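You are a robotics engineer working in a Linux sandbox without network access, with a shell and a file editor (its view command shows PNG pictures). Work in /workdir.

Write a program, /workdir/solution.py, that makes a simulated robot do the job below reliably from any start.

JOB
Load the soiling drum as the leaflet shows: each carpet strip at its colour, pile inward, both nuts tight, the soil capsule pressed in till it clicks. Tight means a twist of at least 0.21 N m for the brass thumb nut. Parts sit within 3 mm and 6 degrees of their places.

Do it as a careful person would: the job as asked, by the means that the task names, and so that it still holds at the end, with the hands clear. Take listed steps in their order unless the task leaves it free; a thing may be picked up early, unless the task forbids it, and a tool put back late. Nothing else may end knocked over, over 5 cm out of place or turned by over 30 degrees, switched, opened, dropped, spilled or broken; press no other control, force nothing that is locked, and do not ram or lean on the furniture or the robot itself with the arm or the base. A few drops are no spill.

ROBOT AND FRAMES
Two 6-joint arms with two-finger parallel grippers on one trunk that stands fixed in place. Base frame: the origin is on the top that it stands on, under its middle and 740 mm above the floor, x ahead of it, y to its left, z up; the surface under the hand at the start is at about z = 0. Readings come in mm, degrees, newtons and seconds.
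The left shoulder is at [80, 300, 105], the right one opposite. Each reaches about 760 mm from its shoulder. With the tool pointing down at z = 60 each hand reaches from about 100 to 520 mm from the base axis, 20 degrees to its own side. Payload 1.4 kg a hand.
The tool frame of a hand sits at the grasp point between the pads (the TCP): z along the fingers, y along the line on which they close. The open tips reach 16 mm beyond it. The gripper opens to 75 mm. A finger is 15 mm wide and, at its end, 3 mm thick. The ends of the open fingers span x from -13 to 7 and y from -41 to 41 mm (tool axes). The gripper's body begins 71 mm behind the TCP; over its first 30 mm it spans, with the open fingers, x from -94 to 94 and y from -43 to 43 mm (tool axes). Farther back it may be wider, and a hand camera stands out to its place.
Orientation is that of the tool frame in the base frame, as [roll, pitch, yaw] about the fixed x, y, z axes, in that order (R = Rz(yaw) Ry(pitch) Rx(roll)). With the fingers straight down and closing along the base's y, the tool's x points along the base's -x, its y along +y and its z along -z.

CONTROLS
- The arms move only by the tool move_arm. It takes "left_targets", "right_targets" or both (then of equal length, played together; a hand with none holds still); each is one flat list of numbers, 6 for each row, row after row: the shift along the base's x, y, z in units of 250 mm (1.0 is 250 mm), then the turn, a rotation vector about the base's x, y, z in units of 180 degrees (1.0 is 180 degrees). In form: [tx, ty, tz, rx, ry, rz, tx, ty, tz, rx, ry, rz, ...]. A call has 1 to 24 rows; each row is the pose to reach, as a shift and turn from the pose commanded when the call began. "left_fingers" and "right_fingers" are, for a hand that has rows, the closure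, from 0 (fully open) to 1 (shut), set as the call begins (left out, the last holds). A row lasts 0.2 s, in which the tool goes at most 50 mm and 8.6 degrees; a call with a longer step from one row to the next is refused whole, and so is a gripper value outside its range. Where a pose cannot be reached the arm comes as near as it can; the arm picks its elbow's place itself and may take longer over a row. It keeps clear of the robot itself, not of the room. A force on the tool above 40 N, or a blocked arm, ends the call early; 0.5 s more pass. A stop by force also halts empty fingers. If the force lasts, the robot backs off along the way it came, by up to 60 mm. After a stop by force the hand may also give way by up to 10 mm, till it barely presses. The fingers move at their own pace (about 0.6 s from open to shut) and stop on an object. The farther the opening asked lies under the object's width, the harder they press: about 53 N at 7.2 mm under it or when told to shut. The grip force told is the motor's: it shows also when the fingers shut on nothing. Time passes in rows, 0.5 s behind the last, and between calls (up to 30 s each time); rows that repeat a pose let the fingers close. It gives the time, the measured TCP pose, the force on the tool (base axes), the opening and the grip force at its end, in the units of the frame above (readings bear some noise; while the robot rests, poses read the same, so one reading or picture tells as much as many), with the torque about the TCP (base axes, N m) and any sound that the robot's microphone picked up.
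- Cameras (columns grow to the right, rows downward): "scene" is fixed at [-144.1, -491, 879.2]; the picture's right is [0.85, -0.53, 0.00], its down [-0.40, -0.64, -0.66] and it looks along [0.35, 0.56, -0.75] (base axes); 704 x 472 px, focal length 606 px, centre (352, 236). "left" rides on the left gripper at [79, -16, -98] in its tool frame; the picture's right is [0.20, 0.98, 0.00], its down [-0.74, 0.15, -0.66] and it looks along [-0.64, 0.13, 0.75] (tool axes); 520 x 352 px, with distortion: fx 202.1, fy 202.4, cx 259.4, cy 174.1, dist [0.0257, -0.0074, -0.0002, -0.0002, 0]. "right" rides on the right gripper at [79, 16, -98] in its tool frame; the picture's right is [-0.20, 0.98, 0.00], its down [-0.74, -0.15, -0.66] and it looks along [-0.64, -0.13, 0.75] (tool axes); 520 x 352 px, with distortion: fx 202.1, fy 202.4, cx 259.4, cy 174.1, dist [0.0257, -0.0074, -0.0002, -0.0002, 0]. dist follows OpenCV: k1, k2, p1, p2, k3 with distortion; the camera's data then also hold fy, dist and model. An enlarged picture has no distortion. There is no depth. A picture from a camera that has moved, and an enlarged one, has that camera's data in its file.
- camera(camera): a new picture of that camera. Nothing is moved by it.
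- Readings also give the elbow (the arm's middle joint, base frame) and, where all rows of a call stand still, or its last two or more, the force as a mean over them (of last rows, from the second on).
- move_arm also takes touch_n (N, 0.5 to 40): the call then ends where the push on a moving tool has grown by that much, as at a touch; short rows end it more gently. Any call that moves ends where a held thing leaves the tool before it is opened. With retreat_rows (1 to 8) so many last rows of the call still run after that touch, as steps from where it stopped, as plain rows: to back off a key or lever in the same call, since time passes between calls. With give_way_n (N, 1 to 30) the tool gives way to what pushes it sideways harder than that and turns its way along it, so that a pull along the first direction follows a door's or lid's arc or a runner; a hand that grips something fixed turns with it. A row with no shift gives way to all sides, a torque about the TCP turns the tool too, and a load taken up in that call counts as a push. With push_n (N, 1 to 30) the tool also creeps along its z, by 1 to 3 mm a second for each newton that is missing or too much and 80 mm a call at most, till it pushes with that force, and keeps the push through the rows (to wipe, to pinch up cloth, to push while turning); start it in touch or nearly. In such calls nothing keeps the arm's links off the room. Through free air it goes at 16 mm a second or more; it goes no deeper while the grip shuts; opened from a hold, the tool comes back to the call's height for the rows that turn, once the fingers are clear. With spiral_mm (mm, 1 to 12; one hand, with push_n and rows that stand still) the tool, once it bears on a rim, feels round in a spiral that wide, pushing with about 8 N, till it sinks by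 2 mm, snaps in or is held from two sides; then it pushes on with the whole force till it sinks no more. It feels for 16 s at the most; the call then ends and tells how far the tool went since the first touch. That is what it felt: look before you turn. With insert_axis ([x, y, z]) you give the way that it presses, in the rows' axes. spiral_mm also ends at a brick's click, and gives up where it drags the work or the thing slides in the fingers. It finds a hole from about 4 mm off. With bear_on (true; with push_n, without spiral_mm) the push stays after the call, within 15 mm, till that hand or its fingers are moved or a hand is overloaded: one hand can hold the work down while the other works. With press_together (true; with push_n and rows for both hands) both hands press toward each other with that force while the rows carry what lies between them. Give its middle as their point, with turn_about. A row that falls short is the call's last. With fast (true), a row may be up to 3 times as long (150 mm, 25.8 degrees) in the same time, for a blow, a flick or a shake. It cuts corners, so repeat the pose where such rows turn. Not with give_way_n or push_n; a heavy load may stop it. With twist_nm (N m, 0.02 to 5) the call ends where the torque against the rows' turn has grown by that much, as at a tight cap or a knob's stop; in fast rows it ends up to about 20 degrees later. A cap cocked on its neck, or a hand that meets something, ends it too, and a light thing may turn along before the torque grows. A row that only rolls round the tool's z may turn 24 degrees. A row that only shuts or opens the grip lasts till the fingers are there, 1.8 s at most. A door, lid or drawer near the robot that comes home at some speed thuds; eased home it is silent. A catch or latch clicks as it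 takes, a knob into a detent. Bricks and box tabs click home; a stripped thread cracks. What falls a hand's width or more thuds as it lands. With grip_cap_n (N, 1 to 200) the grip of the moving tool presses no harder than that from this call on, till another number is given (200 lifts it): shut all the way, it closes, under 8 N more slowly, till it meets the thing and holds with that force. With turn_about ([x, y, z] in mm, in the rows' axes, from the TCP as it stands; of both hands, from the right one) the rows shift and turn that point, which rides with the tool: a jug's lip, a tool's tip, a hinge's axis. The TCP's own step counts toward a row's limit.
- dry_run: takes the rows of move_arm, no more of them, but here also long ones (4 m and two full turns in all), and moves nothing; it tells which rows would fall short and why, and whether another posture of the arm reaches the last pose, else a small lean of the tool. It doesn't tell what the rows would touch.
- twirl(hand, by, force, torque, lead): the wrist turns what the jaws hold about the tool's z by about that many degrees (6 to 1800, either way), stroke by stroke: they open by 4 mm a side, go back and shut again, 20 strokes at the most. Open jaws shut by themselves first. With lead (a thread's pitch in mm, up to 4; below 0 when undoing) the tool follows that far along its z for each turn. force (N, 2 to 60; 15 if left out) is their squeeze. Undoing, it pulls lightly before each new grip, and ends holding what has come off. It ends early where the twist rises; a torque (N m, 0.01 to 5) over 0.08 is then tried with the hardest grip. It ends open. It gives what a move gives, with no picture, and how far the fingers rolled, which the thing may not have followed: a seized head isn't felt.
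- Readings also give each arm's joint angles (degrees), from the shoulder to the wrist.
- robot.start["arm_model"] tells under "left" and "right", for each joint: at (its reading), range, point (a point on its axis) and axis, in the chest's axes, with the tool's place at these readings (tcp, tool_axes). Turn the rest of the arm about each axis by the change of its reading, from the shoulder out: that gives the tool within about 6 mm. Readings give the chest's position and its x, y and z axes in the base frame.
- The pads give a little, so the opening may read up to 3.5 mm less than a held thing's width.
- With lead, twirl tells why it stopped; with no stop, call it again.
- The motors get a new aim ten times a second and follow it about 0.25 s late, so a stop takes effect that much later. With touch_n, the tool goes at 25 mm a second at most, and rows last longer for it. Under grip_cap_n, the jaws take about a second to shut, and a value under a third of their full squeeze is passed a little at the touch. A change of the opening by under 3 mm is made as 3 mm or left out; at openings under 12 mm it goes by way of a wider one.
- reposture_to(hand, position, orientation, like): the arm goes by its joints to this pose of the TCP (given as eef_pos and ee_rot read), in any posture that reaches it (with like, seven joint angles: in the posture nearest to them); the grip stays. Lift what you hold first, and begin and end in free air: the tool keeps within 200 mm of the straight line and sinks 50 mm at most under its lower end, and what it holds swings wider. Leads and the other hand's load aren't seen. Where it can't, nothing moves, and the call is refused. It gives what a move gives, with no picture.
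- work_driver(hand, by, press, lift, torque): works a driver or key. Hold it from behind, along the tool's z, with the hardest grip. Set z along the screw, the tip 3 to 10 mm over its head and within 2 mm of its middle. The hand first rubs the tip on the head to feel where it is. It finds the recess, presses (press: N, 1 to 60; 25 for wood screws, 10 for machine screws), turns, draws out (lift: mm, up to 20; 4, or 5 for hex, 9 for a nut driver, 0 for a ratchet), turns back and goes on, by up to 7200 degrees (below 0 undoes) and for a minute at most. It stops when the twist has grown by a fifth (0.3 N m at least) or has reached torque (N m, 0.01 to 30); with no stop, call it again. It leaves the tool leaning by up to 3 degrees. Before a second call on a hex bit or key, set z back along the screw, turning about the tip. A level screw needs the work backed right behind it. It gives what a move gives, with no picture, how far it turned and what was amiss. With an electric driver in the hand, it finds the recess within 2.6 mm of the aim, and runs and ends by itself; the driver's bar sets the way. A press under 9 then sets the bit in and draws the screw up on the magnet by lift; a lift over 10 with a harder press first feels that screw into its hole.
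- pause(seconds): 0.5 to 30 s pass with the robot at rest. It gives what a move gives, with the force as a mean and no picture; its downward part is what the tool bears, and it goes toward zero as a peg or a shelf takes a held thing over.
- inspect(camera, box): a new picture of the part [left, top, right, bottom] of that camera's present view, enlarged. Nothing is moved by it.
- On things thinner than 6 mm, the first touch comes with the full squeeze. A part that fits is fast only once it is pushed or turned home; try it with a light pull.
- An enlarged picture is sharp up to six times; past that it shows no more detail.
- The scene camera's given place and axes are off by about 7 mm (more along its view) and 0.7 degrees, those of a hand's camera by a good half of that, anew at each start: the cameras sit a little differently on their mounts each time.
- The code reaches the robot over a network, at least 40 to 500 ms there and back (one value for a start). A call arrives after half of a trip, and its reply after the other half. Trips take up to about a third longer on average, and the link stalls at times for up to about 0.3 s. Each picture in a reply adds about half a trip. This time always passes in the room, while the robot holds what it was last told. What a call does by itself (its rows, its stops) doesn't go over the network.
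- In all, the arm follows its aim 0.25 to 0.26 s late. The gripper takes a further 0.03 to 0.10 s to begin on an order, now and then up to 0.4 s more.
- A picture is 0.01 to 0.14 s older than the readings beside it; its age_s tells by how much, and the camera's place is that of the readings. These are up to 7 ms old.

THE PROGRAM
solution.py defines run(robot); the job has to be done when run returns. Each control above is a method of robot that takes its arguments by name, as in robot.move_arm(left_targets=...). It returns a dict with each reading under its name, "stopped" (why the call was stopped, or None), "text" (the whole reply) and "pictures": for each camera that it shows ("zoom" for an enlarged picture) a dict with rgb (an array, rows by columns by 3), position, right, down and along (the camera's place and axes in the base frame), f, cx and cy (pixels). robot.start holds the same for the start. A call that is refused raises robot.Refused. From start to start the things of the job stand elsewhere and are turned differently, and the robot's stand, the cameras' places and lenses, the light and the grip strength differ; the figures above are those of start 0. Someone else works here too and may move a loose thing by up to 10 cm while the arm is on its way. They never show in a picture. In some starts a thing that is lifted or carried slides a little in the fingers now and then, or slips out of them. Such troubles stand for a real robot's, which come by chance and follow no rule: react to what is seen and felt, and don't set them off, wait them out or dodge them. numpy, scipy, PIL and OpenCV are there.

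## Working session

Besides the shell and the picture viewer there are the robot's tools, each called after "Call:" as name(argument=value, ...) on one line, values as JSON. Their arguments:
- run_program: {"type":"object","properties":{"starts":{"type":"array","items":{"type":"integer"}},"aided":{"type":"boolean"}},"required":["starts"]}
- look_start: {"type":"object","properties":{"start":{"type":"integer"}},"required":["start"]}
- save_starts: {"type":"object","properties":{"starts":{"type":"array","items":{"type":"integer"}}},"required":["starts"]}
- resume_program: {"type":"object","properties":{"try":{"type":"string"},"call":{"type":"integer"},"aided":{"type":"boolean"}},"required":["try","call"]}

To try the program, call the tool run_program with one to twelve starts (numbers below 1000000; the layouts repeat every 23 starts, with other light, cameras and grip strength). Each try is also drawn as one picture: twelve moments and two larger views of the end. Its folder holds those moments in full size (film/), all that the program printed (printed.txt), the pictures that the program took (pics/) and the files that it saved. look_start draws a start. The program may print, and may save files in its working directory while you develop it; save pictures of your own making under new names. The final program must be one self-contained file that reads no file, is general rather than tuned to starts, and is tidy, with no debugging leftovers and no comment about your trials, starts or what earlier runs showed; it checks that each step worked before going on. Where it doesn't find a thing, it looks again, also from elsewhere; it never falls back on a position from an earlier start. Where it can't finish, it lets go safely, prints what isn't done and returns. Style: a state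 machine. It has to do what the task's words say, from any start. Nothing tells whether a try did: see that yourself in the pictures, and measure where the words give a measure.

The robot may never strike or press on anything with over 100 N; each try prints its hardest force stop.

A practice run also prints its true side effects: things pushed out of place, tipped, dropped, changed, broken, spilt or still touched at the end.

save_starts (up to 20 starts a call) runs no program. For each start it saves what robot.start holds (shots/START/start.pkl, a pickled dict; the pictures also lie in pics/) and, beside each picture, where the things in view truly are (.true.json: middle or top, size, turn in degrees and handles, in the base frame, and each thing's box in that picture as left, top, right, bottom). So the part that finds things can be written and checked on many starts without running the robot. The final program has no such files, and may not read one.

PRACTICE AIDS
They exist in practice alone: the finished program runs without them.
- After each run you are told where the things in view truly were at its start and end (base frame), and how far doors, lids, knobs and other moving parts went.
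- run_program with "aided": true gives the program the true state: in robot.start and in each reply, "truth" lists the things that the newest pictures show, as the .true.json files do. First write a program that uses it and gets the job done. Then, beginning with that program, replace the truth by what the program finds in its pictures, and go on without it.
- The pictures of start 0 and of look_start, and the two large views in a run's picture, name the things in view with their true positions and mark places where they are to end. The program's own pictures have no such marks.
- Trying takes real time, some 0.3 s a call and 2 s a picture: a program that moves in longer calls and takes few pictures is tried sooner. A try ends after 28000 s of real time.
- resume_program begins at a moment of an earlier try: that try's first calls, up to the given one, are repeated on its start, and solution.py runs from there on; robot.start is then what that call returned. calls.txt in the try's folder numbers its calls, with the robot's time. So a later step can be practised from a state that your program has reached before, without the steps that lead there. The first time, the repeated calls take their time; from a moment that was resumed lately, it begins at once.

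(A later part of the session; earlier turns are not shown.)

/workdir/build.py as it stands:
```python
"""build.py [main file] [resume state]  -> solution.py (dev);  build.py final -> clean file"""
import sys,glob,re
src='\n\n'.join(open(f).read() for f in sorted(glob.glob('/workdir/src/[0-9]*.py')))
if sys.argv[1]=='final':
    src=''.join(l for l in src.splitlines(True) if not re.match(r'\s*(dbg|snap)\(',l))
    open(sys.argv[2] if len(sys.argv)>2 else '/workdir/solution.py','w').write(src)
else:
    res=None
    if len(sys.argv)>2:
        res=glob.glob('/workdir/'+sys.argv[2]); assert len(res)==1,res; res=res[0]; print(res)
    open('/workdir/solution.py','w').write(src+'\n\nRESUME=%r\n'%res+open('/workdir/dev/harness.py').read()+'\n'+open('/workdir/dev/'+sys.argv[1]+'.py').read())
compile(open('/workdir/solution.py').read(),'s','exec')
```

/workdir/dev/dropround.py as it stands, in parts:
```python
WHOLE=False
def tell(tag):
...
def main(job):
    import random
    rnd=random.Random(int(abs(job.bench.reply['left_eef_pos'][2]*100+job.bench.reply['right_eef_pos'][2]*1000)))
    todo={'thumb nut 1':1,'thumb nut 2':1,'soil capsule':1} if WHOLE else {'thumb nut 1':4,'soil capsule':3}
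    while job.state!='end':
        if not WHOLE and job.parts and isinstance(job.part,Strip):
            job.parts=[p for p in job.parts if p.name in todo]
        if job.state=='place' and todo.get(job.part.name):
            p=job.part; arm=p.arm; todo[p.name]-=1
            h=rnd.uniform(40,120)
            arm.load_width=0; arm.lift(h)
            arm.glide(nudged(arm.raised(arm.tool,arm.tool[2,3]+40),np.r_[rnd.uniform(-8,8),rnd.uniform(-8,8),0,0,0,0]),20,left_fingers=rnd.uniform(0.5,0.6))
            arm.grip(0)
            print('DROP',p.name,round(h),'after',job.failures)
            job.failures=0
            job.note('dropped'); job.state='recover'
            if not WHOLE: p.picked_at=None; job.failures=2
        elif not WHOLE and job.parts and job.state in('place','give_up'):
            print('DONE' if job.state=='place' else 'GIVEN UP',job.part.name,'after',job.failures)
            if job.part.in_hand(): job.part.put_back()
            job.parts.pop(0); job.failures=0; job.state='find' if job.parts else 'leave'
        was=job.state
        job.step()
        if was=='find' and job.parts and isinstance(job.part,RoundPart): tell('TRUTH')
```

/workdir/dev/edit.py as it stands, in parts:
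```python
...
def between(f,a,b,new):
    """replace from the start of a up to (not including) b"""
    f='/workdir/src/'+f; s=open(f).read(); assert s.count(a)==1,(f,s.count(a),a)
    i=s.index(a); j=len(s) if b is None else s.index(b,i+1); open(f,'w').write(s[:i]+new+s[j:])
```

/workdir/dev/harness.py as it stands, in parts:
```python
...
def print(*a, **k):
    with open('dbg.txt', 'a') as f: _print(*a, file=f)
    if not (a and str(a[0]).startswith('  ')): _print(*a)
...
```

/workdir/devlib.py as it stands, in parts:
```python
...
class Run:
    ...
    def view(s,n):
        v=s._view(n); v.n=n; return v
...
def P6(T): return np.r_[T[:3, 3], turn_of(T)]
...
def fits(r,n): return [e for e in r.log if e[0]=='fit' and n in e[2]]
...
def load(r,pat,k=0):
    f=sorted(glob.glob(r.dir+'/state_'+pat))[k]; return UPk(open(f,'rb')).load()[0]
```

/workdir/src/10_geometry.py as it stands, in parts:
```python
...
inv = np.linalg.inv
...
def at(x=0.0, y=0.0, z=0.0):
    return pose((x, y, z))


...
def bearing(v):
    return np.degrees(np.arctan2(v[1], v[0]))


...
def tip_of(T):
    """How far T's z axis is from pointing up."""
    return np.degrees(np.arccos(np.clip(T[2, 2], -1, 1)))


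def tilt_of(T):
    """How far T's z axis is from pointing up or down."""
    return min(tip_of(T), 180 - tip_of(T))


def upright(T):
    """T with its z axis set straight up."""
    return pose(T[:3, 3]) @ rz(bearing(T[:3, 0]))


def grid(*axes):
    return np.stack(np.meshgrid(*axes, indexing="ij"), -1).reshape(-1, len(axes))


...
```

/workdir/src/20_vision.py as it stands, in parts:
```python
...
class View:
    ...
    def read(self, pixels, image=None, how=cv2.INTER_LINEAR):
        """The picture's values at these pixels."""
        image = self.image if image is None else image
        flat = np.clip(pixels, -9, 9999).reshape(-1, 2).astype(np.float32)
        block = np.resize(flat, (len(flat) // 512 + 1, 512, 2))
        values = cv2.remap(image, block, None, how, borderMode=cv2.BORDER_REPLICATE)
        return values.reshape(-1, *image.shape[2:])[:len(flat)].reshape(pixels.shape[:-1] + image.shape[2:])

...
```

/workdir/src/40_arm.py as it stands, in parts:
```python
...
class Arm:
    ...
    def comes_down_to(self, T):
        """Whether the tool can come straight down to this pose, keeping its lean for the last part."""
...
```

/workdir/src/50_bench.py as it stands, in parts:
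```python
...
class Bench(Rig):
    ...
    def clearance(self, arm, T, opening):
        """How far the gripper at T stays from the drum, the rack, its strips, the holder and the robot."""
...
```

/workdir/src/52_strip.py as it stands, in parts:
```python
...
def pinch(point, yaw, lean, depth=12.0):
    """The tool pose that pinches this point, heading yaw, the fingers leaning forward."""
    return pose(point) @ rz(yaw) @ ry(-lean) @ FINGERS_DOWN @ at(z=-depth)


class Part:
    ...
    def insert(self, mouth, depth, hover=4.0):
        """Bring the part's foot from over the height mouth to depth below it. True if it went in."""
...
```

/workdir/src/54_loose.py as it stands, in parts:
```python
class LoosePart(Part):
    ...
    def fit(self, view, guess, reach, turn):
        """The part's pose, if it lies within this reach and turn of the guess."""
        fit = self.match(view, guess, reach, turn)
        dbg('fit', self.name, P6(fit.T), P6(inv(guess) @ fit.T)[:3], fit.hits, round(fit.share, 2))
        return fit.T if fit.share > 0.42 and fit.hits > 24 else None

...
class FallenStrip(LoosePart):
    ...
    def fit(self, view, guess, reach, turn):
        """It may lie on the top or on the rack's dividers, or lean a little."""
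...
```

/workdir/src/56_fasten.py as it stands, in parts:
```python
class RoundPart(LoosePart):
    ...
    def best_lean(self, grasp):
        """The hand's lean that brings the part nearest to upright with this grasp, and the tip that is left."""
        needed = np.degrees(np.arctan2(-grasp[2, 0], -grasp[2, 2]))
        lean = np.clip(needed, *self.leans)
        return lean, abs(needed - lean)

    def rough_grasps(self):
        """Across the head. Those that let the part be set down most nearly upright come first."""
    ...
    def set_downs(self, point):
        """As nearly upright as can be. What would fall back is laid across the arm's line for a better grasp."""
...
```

```bash
cd /workdir; for b in 035 036 037 038 048 051 056 057; do grep -H "slipped\|not in its place\|no longer" runs/${b}_*/printed.txt | sed 's#runs/##; s#/printed.txt##'; done; ls runs | cut -d_ -f1 | uniq -c | tr '\n' ' '
```

```text
035_start115:lid, pick: it is no longer where it was
035_start118:tumbler, pick: it is no longer where it was
035_start118:tumbler, pick: it is no longer where it was
035_start118:thumb nut 2, pick: it is no longer where it was
035_start119:red strip 1, check: it is not in its place
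035_start119:red strip 1, check: it is not in its place
035_start119:red strip 1, check: it is not in its place
035_start123:lid, pick: it is no longer where it was
035_start130:thumb nut 2, check: it is not in its place
035_start130:thumb nut 2, pick: it is no longer where it was
036_start135:seal ring, pick: it is no longer where it was
036_start138:seal ring, pick: it is no longer where it was
036_start141:lid, pick: it is no longer where it was
037_start148:lid, pick: it is no longer where it was
037_start149:seal ring, pick: it is no longer where it was
037_start153:seal ring, pick: it is no longer where it was
038_start160:seal ring, pick: it is no longer where it was
038_start160:thumb nut 2, check: it is not in its place
038_start165:cream strip 2, check: it is not in its place
038_start166:thumb nut 2, pick: it is no longer where it was
038_start167:lid, pick: it is no longer where it was
038_start169:seal ring, pick: it is no longer where it was
048_start156:lid, pick: it is no longer where it was
048_start160:lid, pick: it is no longer where it was
048_start165:seal ring, place: it slipped out of the hand
048_start165:seal ring, check: it is not in its place
048_start165:lid, pick: it is no longer where it was
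048_start170:lid, pick: it is no longer where it was
048_start18:lid, place: it slipped out of the hand
048_start18:lid, check: it is not in its place
048_start3:tumbler, check: it is not in its place
048_start313:seal ring, place: it slipped out of the hand
048_start313:seal ring, check: it is not in its place
051_start177:lid, place: it slipped out of the hand
051_start177:lid, check: it is not in its place
051_start178:seal ring, pick: it slipped out of the hand
051_start178:seal ring, check: it is not in its place
051_start179:thumb nut 2, pick: it is no longer where it was
056_start187:tumbler, pick: it is no longer where it was
056_start193:thumb nut 2, pick: it slipped out of the hand
056_start193:thumb nut 2, check: it is not in its place
057_start198:seal ring, place: it slipped out of the hand
057_start198:seal ring, check: it is not in its place
057_start198:lid, pick: it is no longer where it was
057_start198:thumb nut 1, place: it slipped out of the hand
057_start198:thumb nut 1, check: it is not in its place
057_start198:thumb nut 1, pick: it is no longer where it was
057_start198:thumb nut 2, pick: it is no longer where it was
057_start198:thumb nut 2, pick: it is no longer where it was
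057_start198:thumb nut 2, pick: it is no longer where it was
057_start198:thumb nut 2, pick: it is no longer where it was
057_start198:thumb nut 2, pick: it is no longer where it was
057_start198:thumb nut 2, pick: it is no longer where it was
057_start198:thumb nut 2, pick: it is no longer where it was
057_start200:red strip 3, place: it slipped out of the hand
057_start200:red strip 3, check: it is not in its place
057_start200:seal ring, place: it slipped out of the hand
057_start200:seal ring, check: it is not in its place
057_start206:tumbler, check: it is not in its place
057_start206:tumbler, check: it is not in its place
057_start206:seal ring, place: it slipped out of the hand
057_start206:seal ring, check: it is not in its place
      1 003       1 004       1 005       1 006       4 007       2 008       4 009       1 010       1 011       1 012       1 013       1 014       1 015       1 016       1 017       1 018       1 019       1 020       1 021       1 022       1 023       1 024       4 025       8 026      12 027       1 028       1 029       1 030       1 031       1 032       1 033       1 034      12 035      12 036      12 037      12 038       1 040       1 041       1 042       1 043       1 044       1 045       1 046       1 047      12 048      10 049      12 050      12 051       1 052       1 053      10 054       8 055      12 056      12 057       6 058       8 059 
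```

```bash
cd /workdir && f(){ grep -v "every row\|would fall\|stops so far\|stopped" runs/059_start$1/dbg.txt | sed 's/np.float64//g' | cut -c1-210; }; echo 446; f 446 | grep -n -m1 "DROP" | cut -d: -f1 | { read n; f 446 | tail -n +$n | head -12; }; f 446 | tail -n 45 | head -24; echo 420; f 420 | grep -n -m1 "DROP soil" | cut -d: -f1 | { read n; f 420 | tail -n +$n | grep -v "==" | head -64; }
```

```text
446
DROP thumb nut 1 57 after 0
thumb nut 1, place: dropped
  [62 102s] == recover thumb nut 1
  [65 106s] == find thumb nut 1
  [69 110s] ways 0.32 {54: (0.42), 90: (0.7), 180: (0.37)}
  [69 110s] fit thumb nut 1 [168.36  41.98  13.51  95.06  48.12 -95.02] [ 6.08 11.83 13.51] 71 0.7
thumb nut 1, find: it cannot be gripped where it lies
  [71 110s] TRUTH [('brass t', [164.0, 65.0, 13.0], -37, 90), ('brass t', [121.0, -41.0, 10.0], -110, 0), ('soil ca', [240.0, 440.0, 34.0], -90, 0)]
  [71 110s] == recover thumb nut 1
  [73 115s] == find thumb nut 1
  [77 118s] ways 0.31 {54: (0.42), 90: (0.64), 180: (0.34)}
  [77 118s] fit thumb nut 1 [167.64  41.19  13.16  95.56  47.55 -95.58] [ 6.27 11.62 13.16] 86 0.64
  [227 316s] ways 1.0 {84: 0, 90: 0, 180: 0}
  [227 316s] fit soil capsule [137.28 126.78  60.33  -0.01  -0.15  -0.02] [-0.18  0.83  0.26] 54 1.0
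  [230 321s] take soil capsule 25.5 [-0.21 -0.67  0.53 -0.09 -0.2   0.19]
   [234] heard: thud
DROP soil capsule 101 after 4
soil capsule, place: dropped
  [235 329s] == recover soil capsule
  [238 333s] == find soil capsule
  [244 340s] ways 0.15 {84: (0.75), 90: (0.63), 180: (0.22)}
  [244 340s] fit soil capsule [165.97  69.09  13.95  43.99  75.2  -49.09] [ 17.77 -25.25 -46.05] 84 0.75
soil capsule, find: it cannot be gripped where it lies
  [244 340s] TRUTH [('brass t', [164.0, 65.0, 13.0], -37, 90), ('brass t', [121.0, -41.0, 10.0], -110, 0), ('soil ca', [153.0, 127.0, 12.0], 34, 83)]
  [244 340s] == recover soil capsule
  [246 344s] == find soil capsule
  [250 347s] ways 0.15 {84: (0.71), 90: (0.61), 180: (0.21)}
  [250 347s] fit soil capsule [166.2   68.73  14.18  43.74  75.03 -49.02] [ 17.58 -24.85 -45.82] 80 0.71
soil capsule, find: it cannot be gripped where it lies
  [250 347s] TRUTH [('brass t', [164.0, 65.0, 13.0], -37, 90), ('brass t', [121.0, -41.0, 10.0], -110, 0), ('soil ca', [153.0, 127.0, 12.0], 34, 83)]
  [250 347s] == recover soil capsule
  [252 352s] == find soil capsule
  [256 354s] ways 0.13 {84: (0.76), 90: (0.67), 180: (0.23)}
  [256 354s] fit soil capsule [166.08  68.66  14.06  43.68  74.89 -49.08] [ 17.5  -24.67 -45.94] 85 0.76
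soil capsule, find: it cannot be gripped where it lies
  [256 354s] TRUTH [('brass t', [164.0, 65.0, 13.0], -37, 90), ('brass t', [121.0, -41.0, 10.0], -110, 0), ('soil ca', [153.0, 127.0, 12.0], 34, 83)]
420
DROP soil capsule 117 after 0
soil capsule, place: dropped
  [196 285s] ways 0.26 {84: (0.87), 90: (0.45), 180: (0.15)}
  [196 285s] fit soil capsule [199.41 488.67  16.01  43.71  73.51 -50.17] [ 12.78  16.37 -47.99] 79 0.87
  [198 285s] grasp left True [196.43 494.15  22.86] 118.55435529140809 24.0
  [198 285s] TRUTH [('brass t', [104.0, 48.0, 10.0], -102, 0), ('brass t', [227.0, -34.0, 10.0], -102, 0), ('soil ca', [165.0, 512.0, 12.0], -150, 83)]
  [207 297s] place [124.01 141.82  23.89]
  [213 309s] fit soil capsule [196.67 486.55  18.49  42.31  73.4  -49.19] [-2.38 -3.42  0.89] 77 0.91
  [215 310s] fit soil capsule [197.14 485.5   19.47  42.48  73.58 -49.13] [-0.8  -0.12  1.27] 78 0.98
  [218 315s] take soil capsule 25.3 [-0.11  1.04  0.46 -0.02  0.17  0.3 ]
  [231 340s] ways 0.19 {84: (0.66), 90: (0.38), 180: (0.2)}
  [231 340s] fit soil capsule [ 121.51  149.     15.91 -102.81   27.71  116.1 ] [ -1.32 -13.59 -44.09] 60 0.66
  [232 340s] grasp left True [125.3  146.79  21.79] -30.166639673813503 38.0
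  [232 340s] TRUTH [('brass t', [104.0, 48.0, 10.0], -102, 0), ('brass t', [227.0, -34.0, 10.0], -102, 0), ('soil ca', [143.0, 139.0, 12.0], 63, 83)]
soil capsule, draw_out: there is no free place to draw it to
  [259 373s] ways 0.19 {84: (0.63), 90: (0.39), 180: (0.19)}
  [259 373s] fit soil capsule [ 121.49  150.14   15.73 -103.26   27.32  116.34] [ -1.64 -12.79 -44.27] 57 0.63
  [261 373s] grasp left True [126.94 147.04  22.76] -29.646511613401856 24.0
  [261 373s] TRUTH [('brass t', [104.0, 48.0, 10.0], -102, 0), ('brass t', [227.0, -34.0, 10.0], -102, 0), ('soil ca', [143.0, 139.0, 12.0], 63, 83)]
  [265 378s] place [ 206.22 -136.33   22.96]
  [269 384s] fit soil capsule [ 121.02  149.8    17.25 -100.41   27.15  117.75] [-1.48  0.52  0.42] 79 0.93
  [271 386s] fit soil capsule [ 120.29  150.17   17.45 -101.78   27.61  116.64] [-0.06  0.05  0.84] 65 0.9
  [276 392s] take soil capsule 25.4 [ 0.03  0.23 -0.79  0.17  0.21 -0.28]
  [289 415s] ways 0.15 {84: (0.83), 90: (0.76), 180: (0.26)}
  [289 415s] fit soil capsule [ 205.2  -132.8    16.02  -76.51   55.89   85.65] [  7.15 -35.62 -43.98] 69 0.83
  [290 415s] grasp left True [ 206.53 -136.98   21.98] -72.34769821853382 38.0
  [290 415s] TRUTH [('brass t', [104.0, 48.0, 10.0], -102, 0), ('brass t', [227.0, -34.0, 10.0], -102, 0), ('soil ca', [222.0, -153.0, 12.0], 20, 83)]
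soil capsule, draw_out: there is no free place to draw it to
  [316 448s] ways 0.15 {84: (0.71), 90: (0.75), 180: (0.24)}
  [316 448s] fit soil capsule [ 206.04 -135.49   13.84  -82.55   59.41   82.77] [  6.98 -37.03 -46.16] 65 0.75
  [318 453s] grasp right True [ 207.54 -139.96   21.1 ] 108.51572612727458 36.0
  [318 453s] TRUTH [('brass t', [104.0, 48.0, 10.0], -102, 0), ('brass t', [227.0, -34.0, 10.0], -102, 0), ('soil ca', [222.0, -153.0, 12.0], 20, 83)]
  [321 456s] place [164.86  -6.69  55.31]
  [325 463s] fit soil capsule [ 201.56 -136.74   12.53  -81.1    59.7    82.31] [1.32 4.64 0.23] 49 0.53
  [327 465s] fit soil capsule [ 200.86 -136.74   14.55  -79.82   58.9    82.99] [-2.02  0.67  0.24] 37 0.49
   [332] the right forearm leant on something, up to 4 N: 
  [332 472s] take soil capsule 25.4 [ 3.17  4.18  2.35  1.04 -1.36  0.1 ]
   [333] the right forearm leant on something, up to 4 N: 
  [350 503s] ways 1.0 {84: (0.34), 90: (0.34), 180: (0.21)}
  [350 503s] fit soil capsule [174.18  11.64  60.62  -0.12  -0.04  -0.  ] [  3.55 -11.5    0.62] 54 1.0
  [354 503s] grasp left False [170.42  14.93  60.78] -41.08603144893239 30.0
  [354 503s] TRUTH [('brass t', [104.0, 48.0, 10.0], -102, 0), ('brass t', [229.0, -37.0, 10.0], -100, 0), ('soil ca', [175.0, 16.0, 30.0], -19, 0)]
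  [358 511s] ways 1.0 {84: 0, 90: 0, 180: 0}
  [358 511s] fit soil capsule [174.35  10.98  61.55  -0.09  -0.18   0.01] [ 0.16 -0.67  0.94] 54 1.0
  [360 512s] ways 1.0 {84: 0, 90: 0, 180: 0}
  [360 512s] fit soil capsule [173.44  11.68  62.06  -0.46  -0.64  -0.04] [-0.9   0.7   0.51] 54 1.0
  [364 518s] take soil capsule 25.6 [-0.18  0.81 -0.21 -0.06 -0.08 -0.08]
   [368] heard: thud
DROP soil capsule 54 after 7
soil capsule, place: dropped
  [384 542s] ways 0.2 {84: (0.42), 90: (0.38), 180: (0.14)}
  [384 542s] fit soil capsule [203.58  82.31  59.98  -0.03   0.06   0.  ] [ 6.21 -0.37 -0.02] 11 0.2
  [399 563s] ways 0.19 {84: (0.62), 90: (0.37), 180: (0.17)}
  [399 563s] fit soil capsule [226.92  51.84  15.54 -26.61  80.92  29.55] [ 19.86  35.71 -44.46] 70 0.62
soil capsule, find: it cannot be gripped where it lies
  [399 563s] TRUTH [('brass t', [104.0, 48.0, 10.0], -102, 0), ('brass t', [229.0, -37.0, 10.0], -100, 0), ('soil ca', [201.0, 37.0, 14.0], -46, 77)]
  [414 583s] ways 0.18 {84: (0.43), 90: (0.39), 180: (0.17)}
  [414 583s] fit soil capsule [203.21  83.15  60.16  -0.01   0.02   0.  ] [ 6.4  -0.4   0.16] 9 0.18
  [429 602s] ways 0.19 {84: (0.64), 90: (0.59), 180: (0.14)}
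  [429 602s] fit soil capsule [227.07  52.37  15.24 -26.7   81.06  29.58] [ 19.63  35.67 -44.76] 72 0.64
soil capsule, find: it cannot be gripped where it lies
  [429 602s] TRUTH [('brass t', [104.0, 48.0, 10.0], -102, 0), ('brass t', [229.0, -37.0, 10.0], -100, 0), ('soil ca', [201.0, 37.0, 14.0], -46, 77)]
  [444 622s] ways 0.19 {84: (0.38), 90: (0.37), 180: (0.15)}
  [444 622s] fit soil capsule [203.18  81.6   59.96  -0.01   0.04  -0.  ] [ 6.29 -0.74 -0.04] 10 0.19
```

```bash
cd /workdir && python3 - <<'EOF'
import sys
sys.path.insert(0,'dev')
from edit import *
between('56_fasten.py','    def rough_grasps(self):','    def set_downs(self, point):','''    def rough_grasps(self):
        """Across the head, first those that let the part be set down nearly upright. Shut askew, the jaws turn it."""
        middle = np.maximum(self.middle(self.lying), (-np.inf, -np.inf, 12.5))
        ends, skews = (range(0, 360, 15), (0,)) if tilt_of(self.lying) < 30 else ((-90, 90), (0, 16, -16, 32, -32))
        for yaw in bearing(self.lying[:3, 1]) + np.array(skews):
            grasps = [pinch(middle, yaw + end, lean, 9) for lean, end in grid((0, 12, 24, 38, -12, -24, -36), ends)]
            for T in sorted(grasps, key=lambda T: round(self.best_lean(inv(self.lying) @ T)[1])):
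                for arm in (self.bench.right, self.bench.left):
                    yield arm, T

''')
EOF
grep -n "def tilt_of" -A4 src/10_geometry.py; grep -n "def tip_of" -A4 src/10_geometry.py
cat > v/rg1.py <<'EOF'
from devlib import *
import time
def dbg(*a): pass
for run,pat in (('059_start446','0065_find*'),('059_start446','0238_find*')):
    r=Run(run); job=load(r,pat)
    n={'0065':69,'0238':244}[pat[:4]]
    p=job.part; b=job.bench
    v=r.view(n)
    f=fits(r,n); best=max(f,key=lambda e:e[6])
    g=at(*best[4][:2,3],p.level)
    T=p.fit(v,g,20,p.turn); print(P6(T),tip_of(T))
    p.lying=T
    t=time.time(); k=0
    for arm,G in p.rough_grasps():
        c=b.clearance(arm,G,p.opening)
        if c>0 and arm.comes_down_to(G): print(arm.side,round(c,1),round(bearing(-G[:3,0])),round(np.degrees(np.arcsin(-G[2,0]))),p.best_lean(inv(T)@G)); k+=1
    print(k,time.time()-t)
EOF
python3 -c "exec(open('v/rg1.py').read())" 2>&1 | tail -40
```

```text
95:def tilt_of(T):
96-    """How far T's z axis is from pointing up or down."""
97-    return min(tip_of(T), 180 - tip_of(T))
98-
99-
90:def tip_of(T):
91-    """How far T's z axis is from pointing up."""
92-    return np.degrees(np.arccos(np.clip(T[2, 2], -1, 1)))
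93-
94-
Traceback (most recent call last):
  File "<string>", line 1, in <module>
    exec(open('v/rg1.py').read())
    ~~~~^^^^^^^^^^^^^^^^^^^^^^^^^
  File "<string>", line 11, in <module>
  File "/workdir/devlib.py", line 30, in P6
    def P6(T): return np.r_[T[:3, 3], turn_of(T)]
                            ~^^^^^^^
TypeError: 'NoneType' object is not subscriptable
ways 0.29 {54: np.float64(0.4), 90: np.float64(0.7), 180: np.float64(0.41)}
fit thumb nut 1 [168.36  41.96  13.48  95.05  48.08 -95.06] [ 8.23 11.18 13.48] 71 0.7
[168.36  41.96  13.48  95.05  48.08 -95.06] 89.99390214668418
left 4.2 -126 -36 (np.float64(38.0), np.float64(15.993902146684192))
left 6.0 -126 -24 (np.float64(38.0), np.float64(27.993902146684178))
left 17.8 -110 -36 (np.float64(38.0), np.float64(15.993656406635033))
left 18.3 -110 -24 (np.float64(38.0), np.float64(27.99365640663501))
left 11.1 -110 -12 (np.float64(38.0), np.float64(39.993656406635026))
left 5.3 -110 0 (np.float64(38.0), np.float64(51.993656406635026))
left 15.7 -94 -24 (np.float64(38.0), np.float64(27.99280954306745))
left 11.2 -94 -12 (np.float64(38.0), np.float64(39.99280954306745))
left 2.9 -94 0 (np.float64(38.0), np.float64(51.992809543067466))
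right 1.7 -158 -36 (np.float64(38.0), np.float64(15.992809543079979))
left 1.7 -158 -36 (np.float64(38.0), np.float64(15.992809543079979))
left 1.3 -158 -24 (np.float64(38.0), np.float64(27.992809543079986))
12 0.55556321144104
ways 0.13 {84: np.float64(0.28), 90: np.float64(0.3), 180: np.float64(0.15)}
fit soil capsule [154.76  84.37  60.    -0.     0.    -0.  ] [-6.38  6.67  0.  ] 7 0.13
```

```bash
cd /workdir && sed -i "s/^WHOLE=False/WHOLE=True/; s/todo={'thumb nut 1':1,'thumb nut 2':1,'soil capsule':1} if WHOLE/todo={'thumb nut 1':1,'thumb nut 2':2,'soil capsule':2} if WHOLE/" dev/dropround.py && python3 build.py dropround && cp -r src src_060
```

```text
(no output)
```

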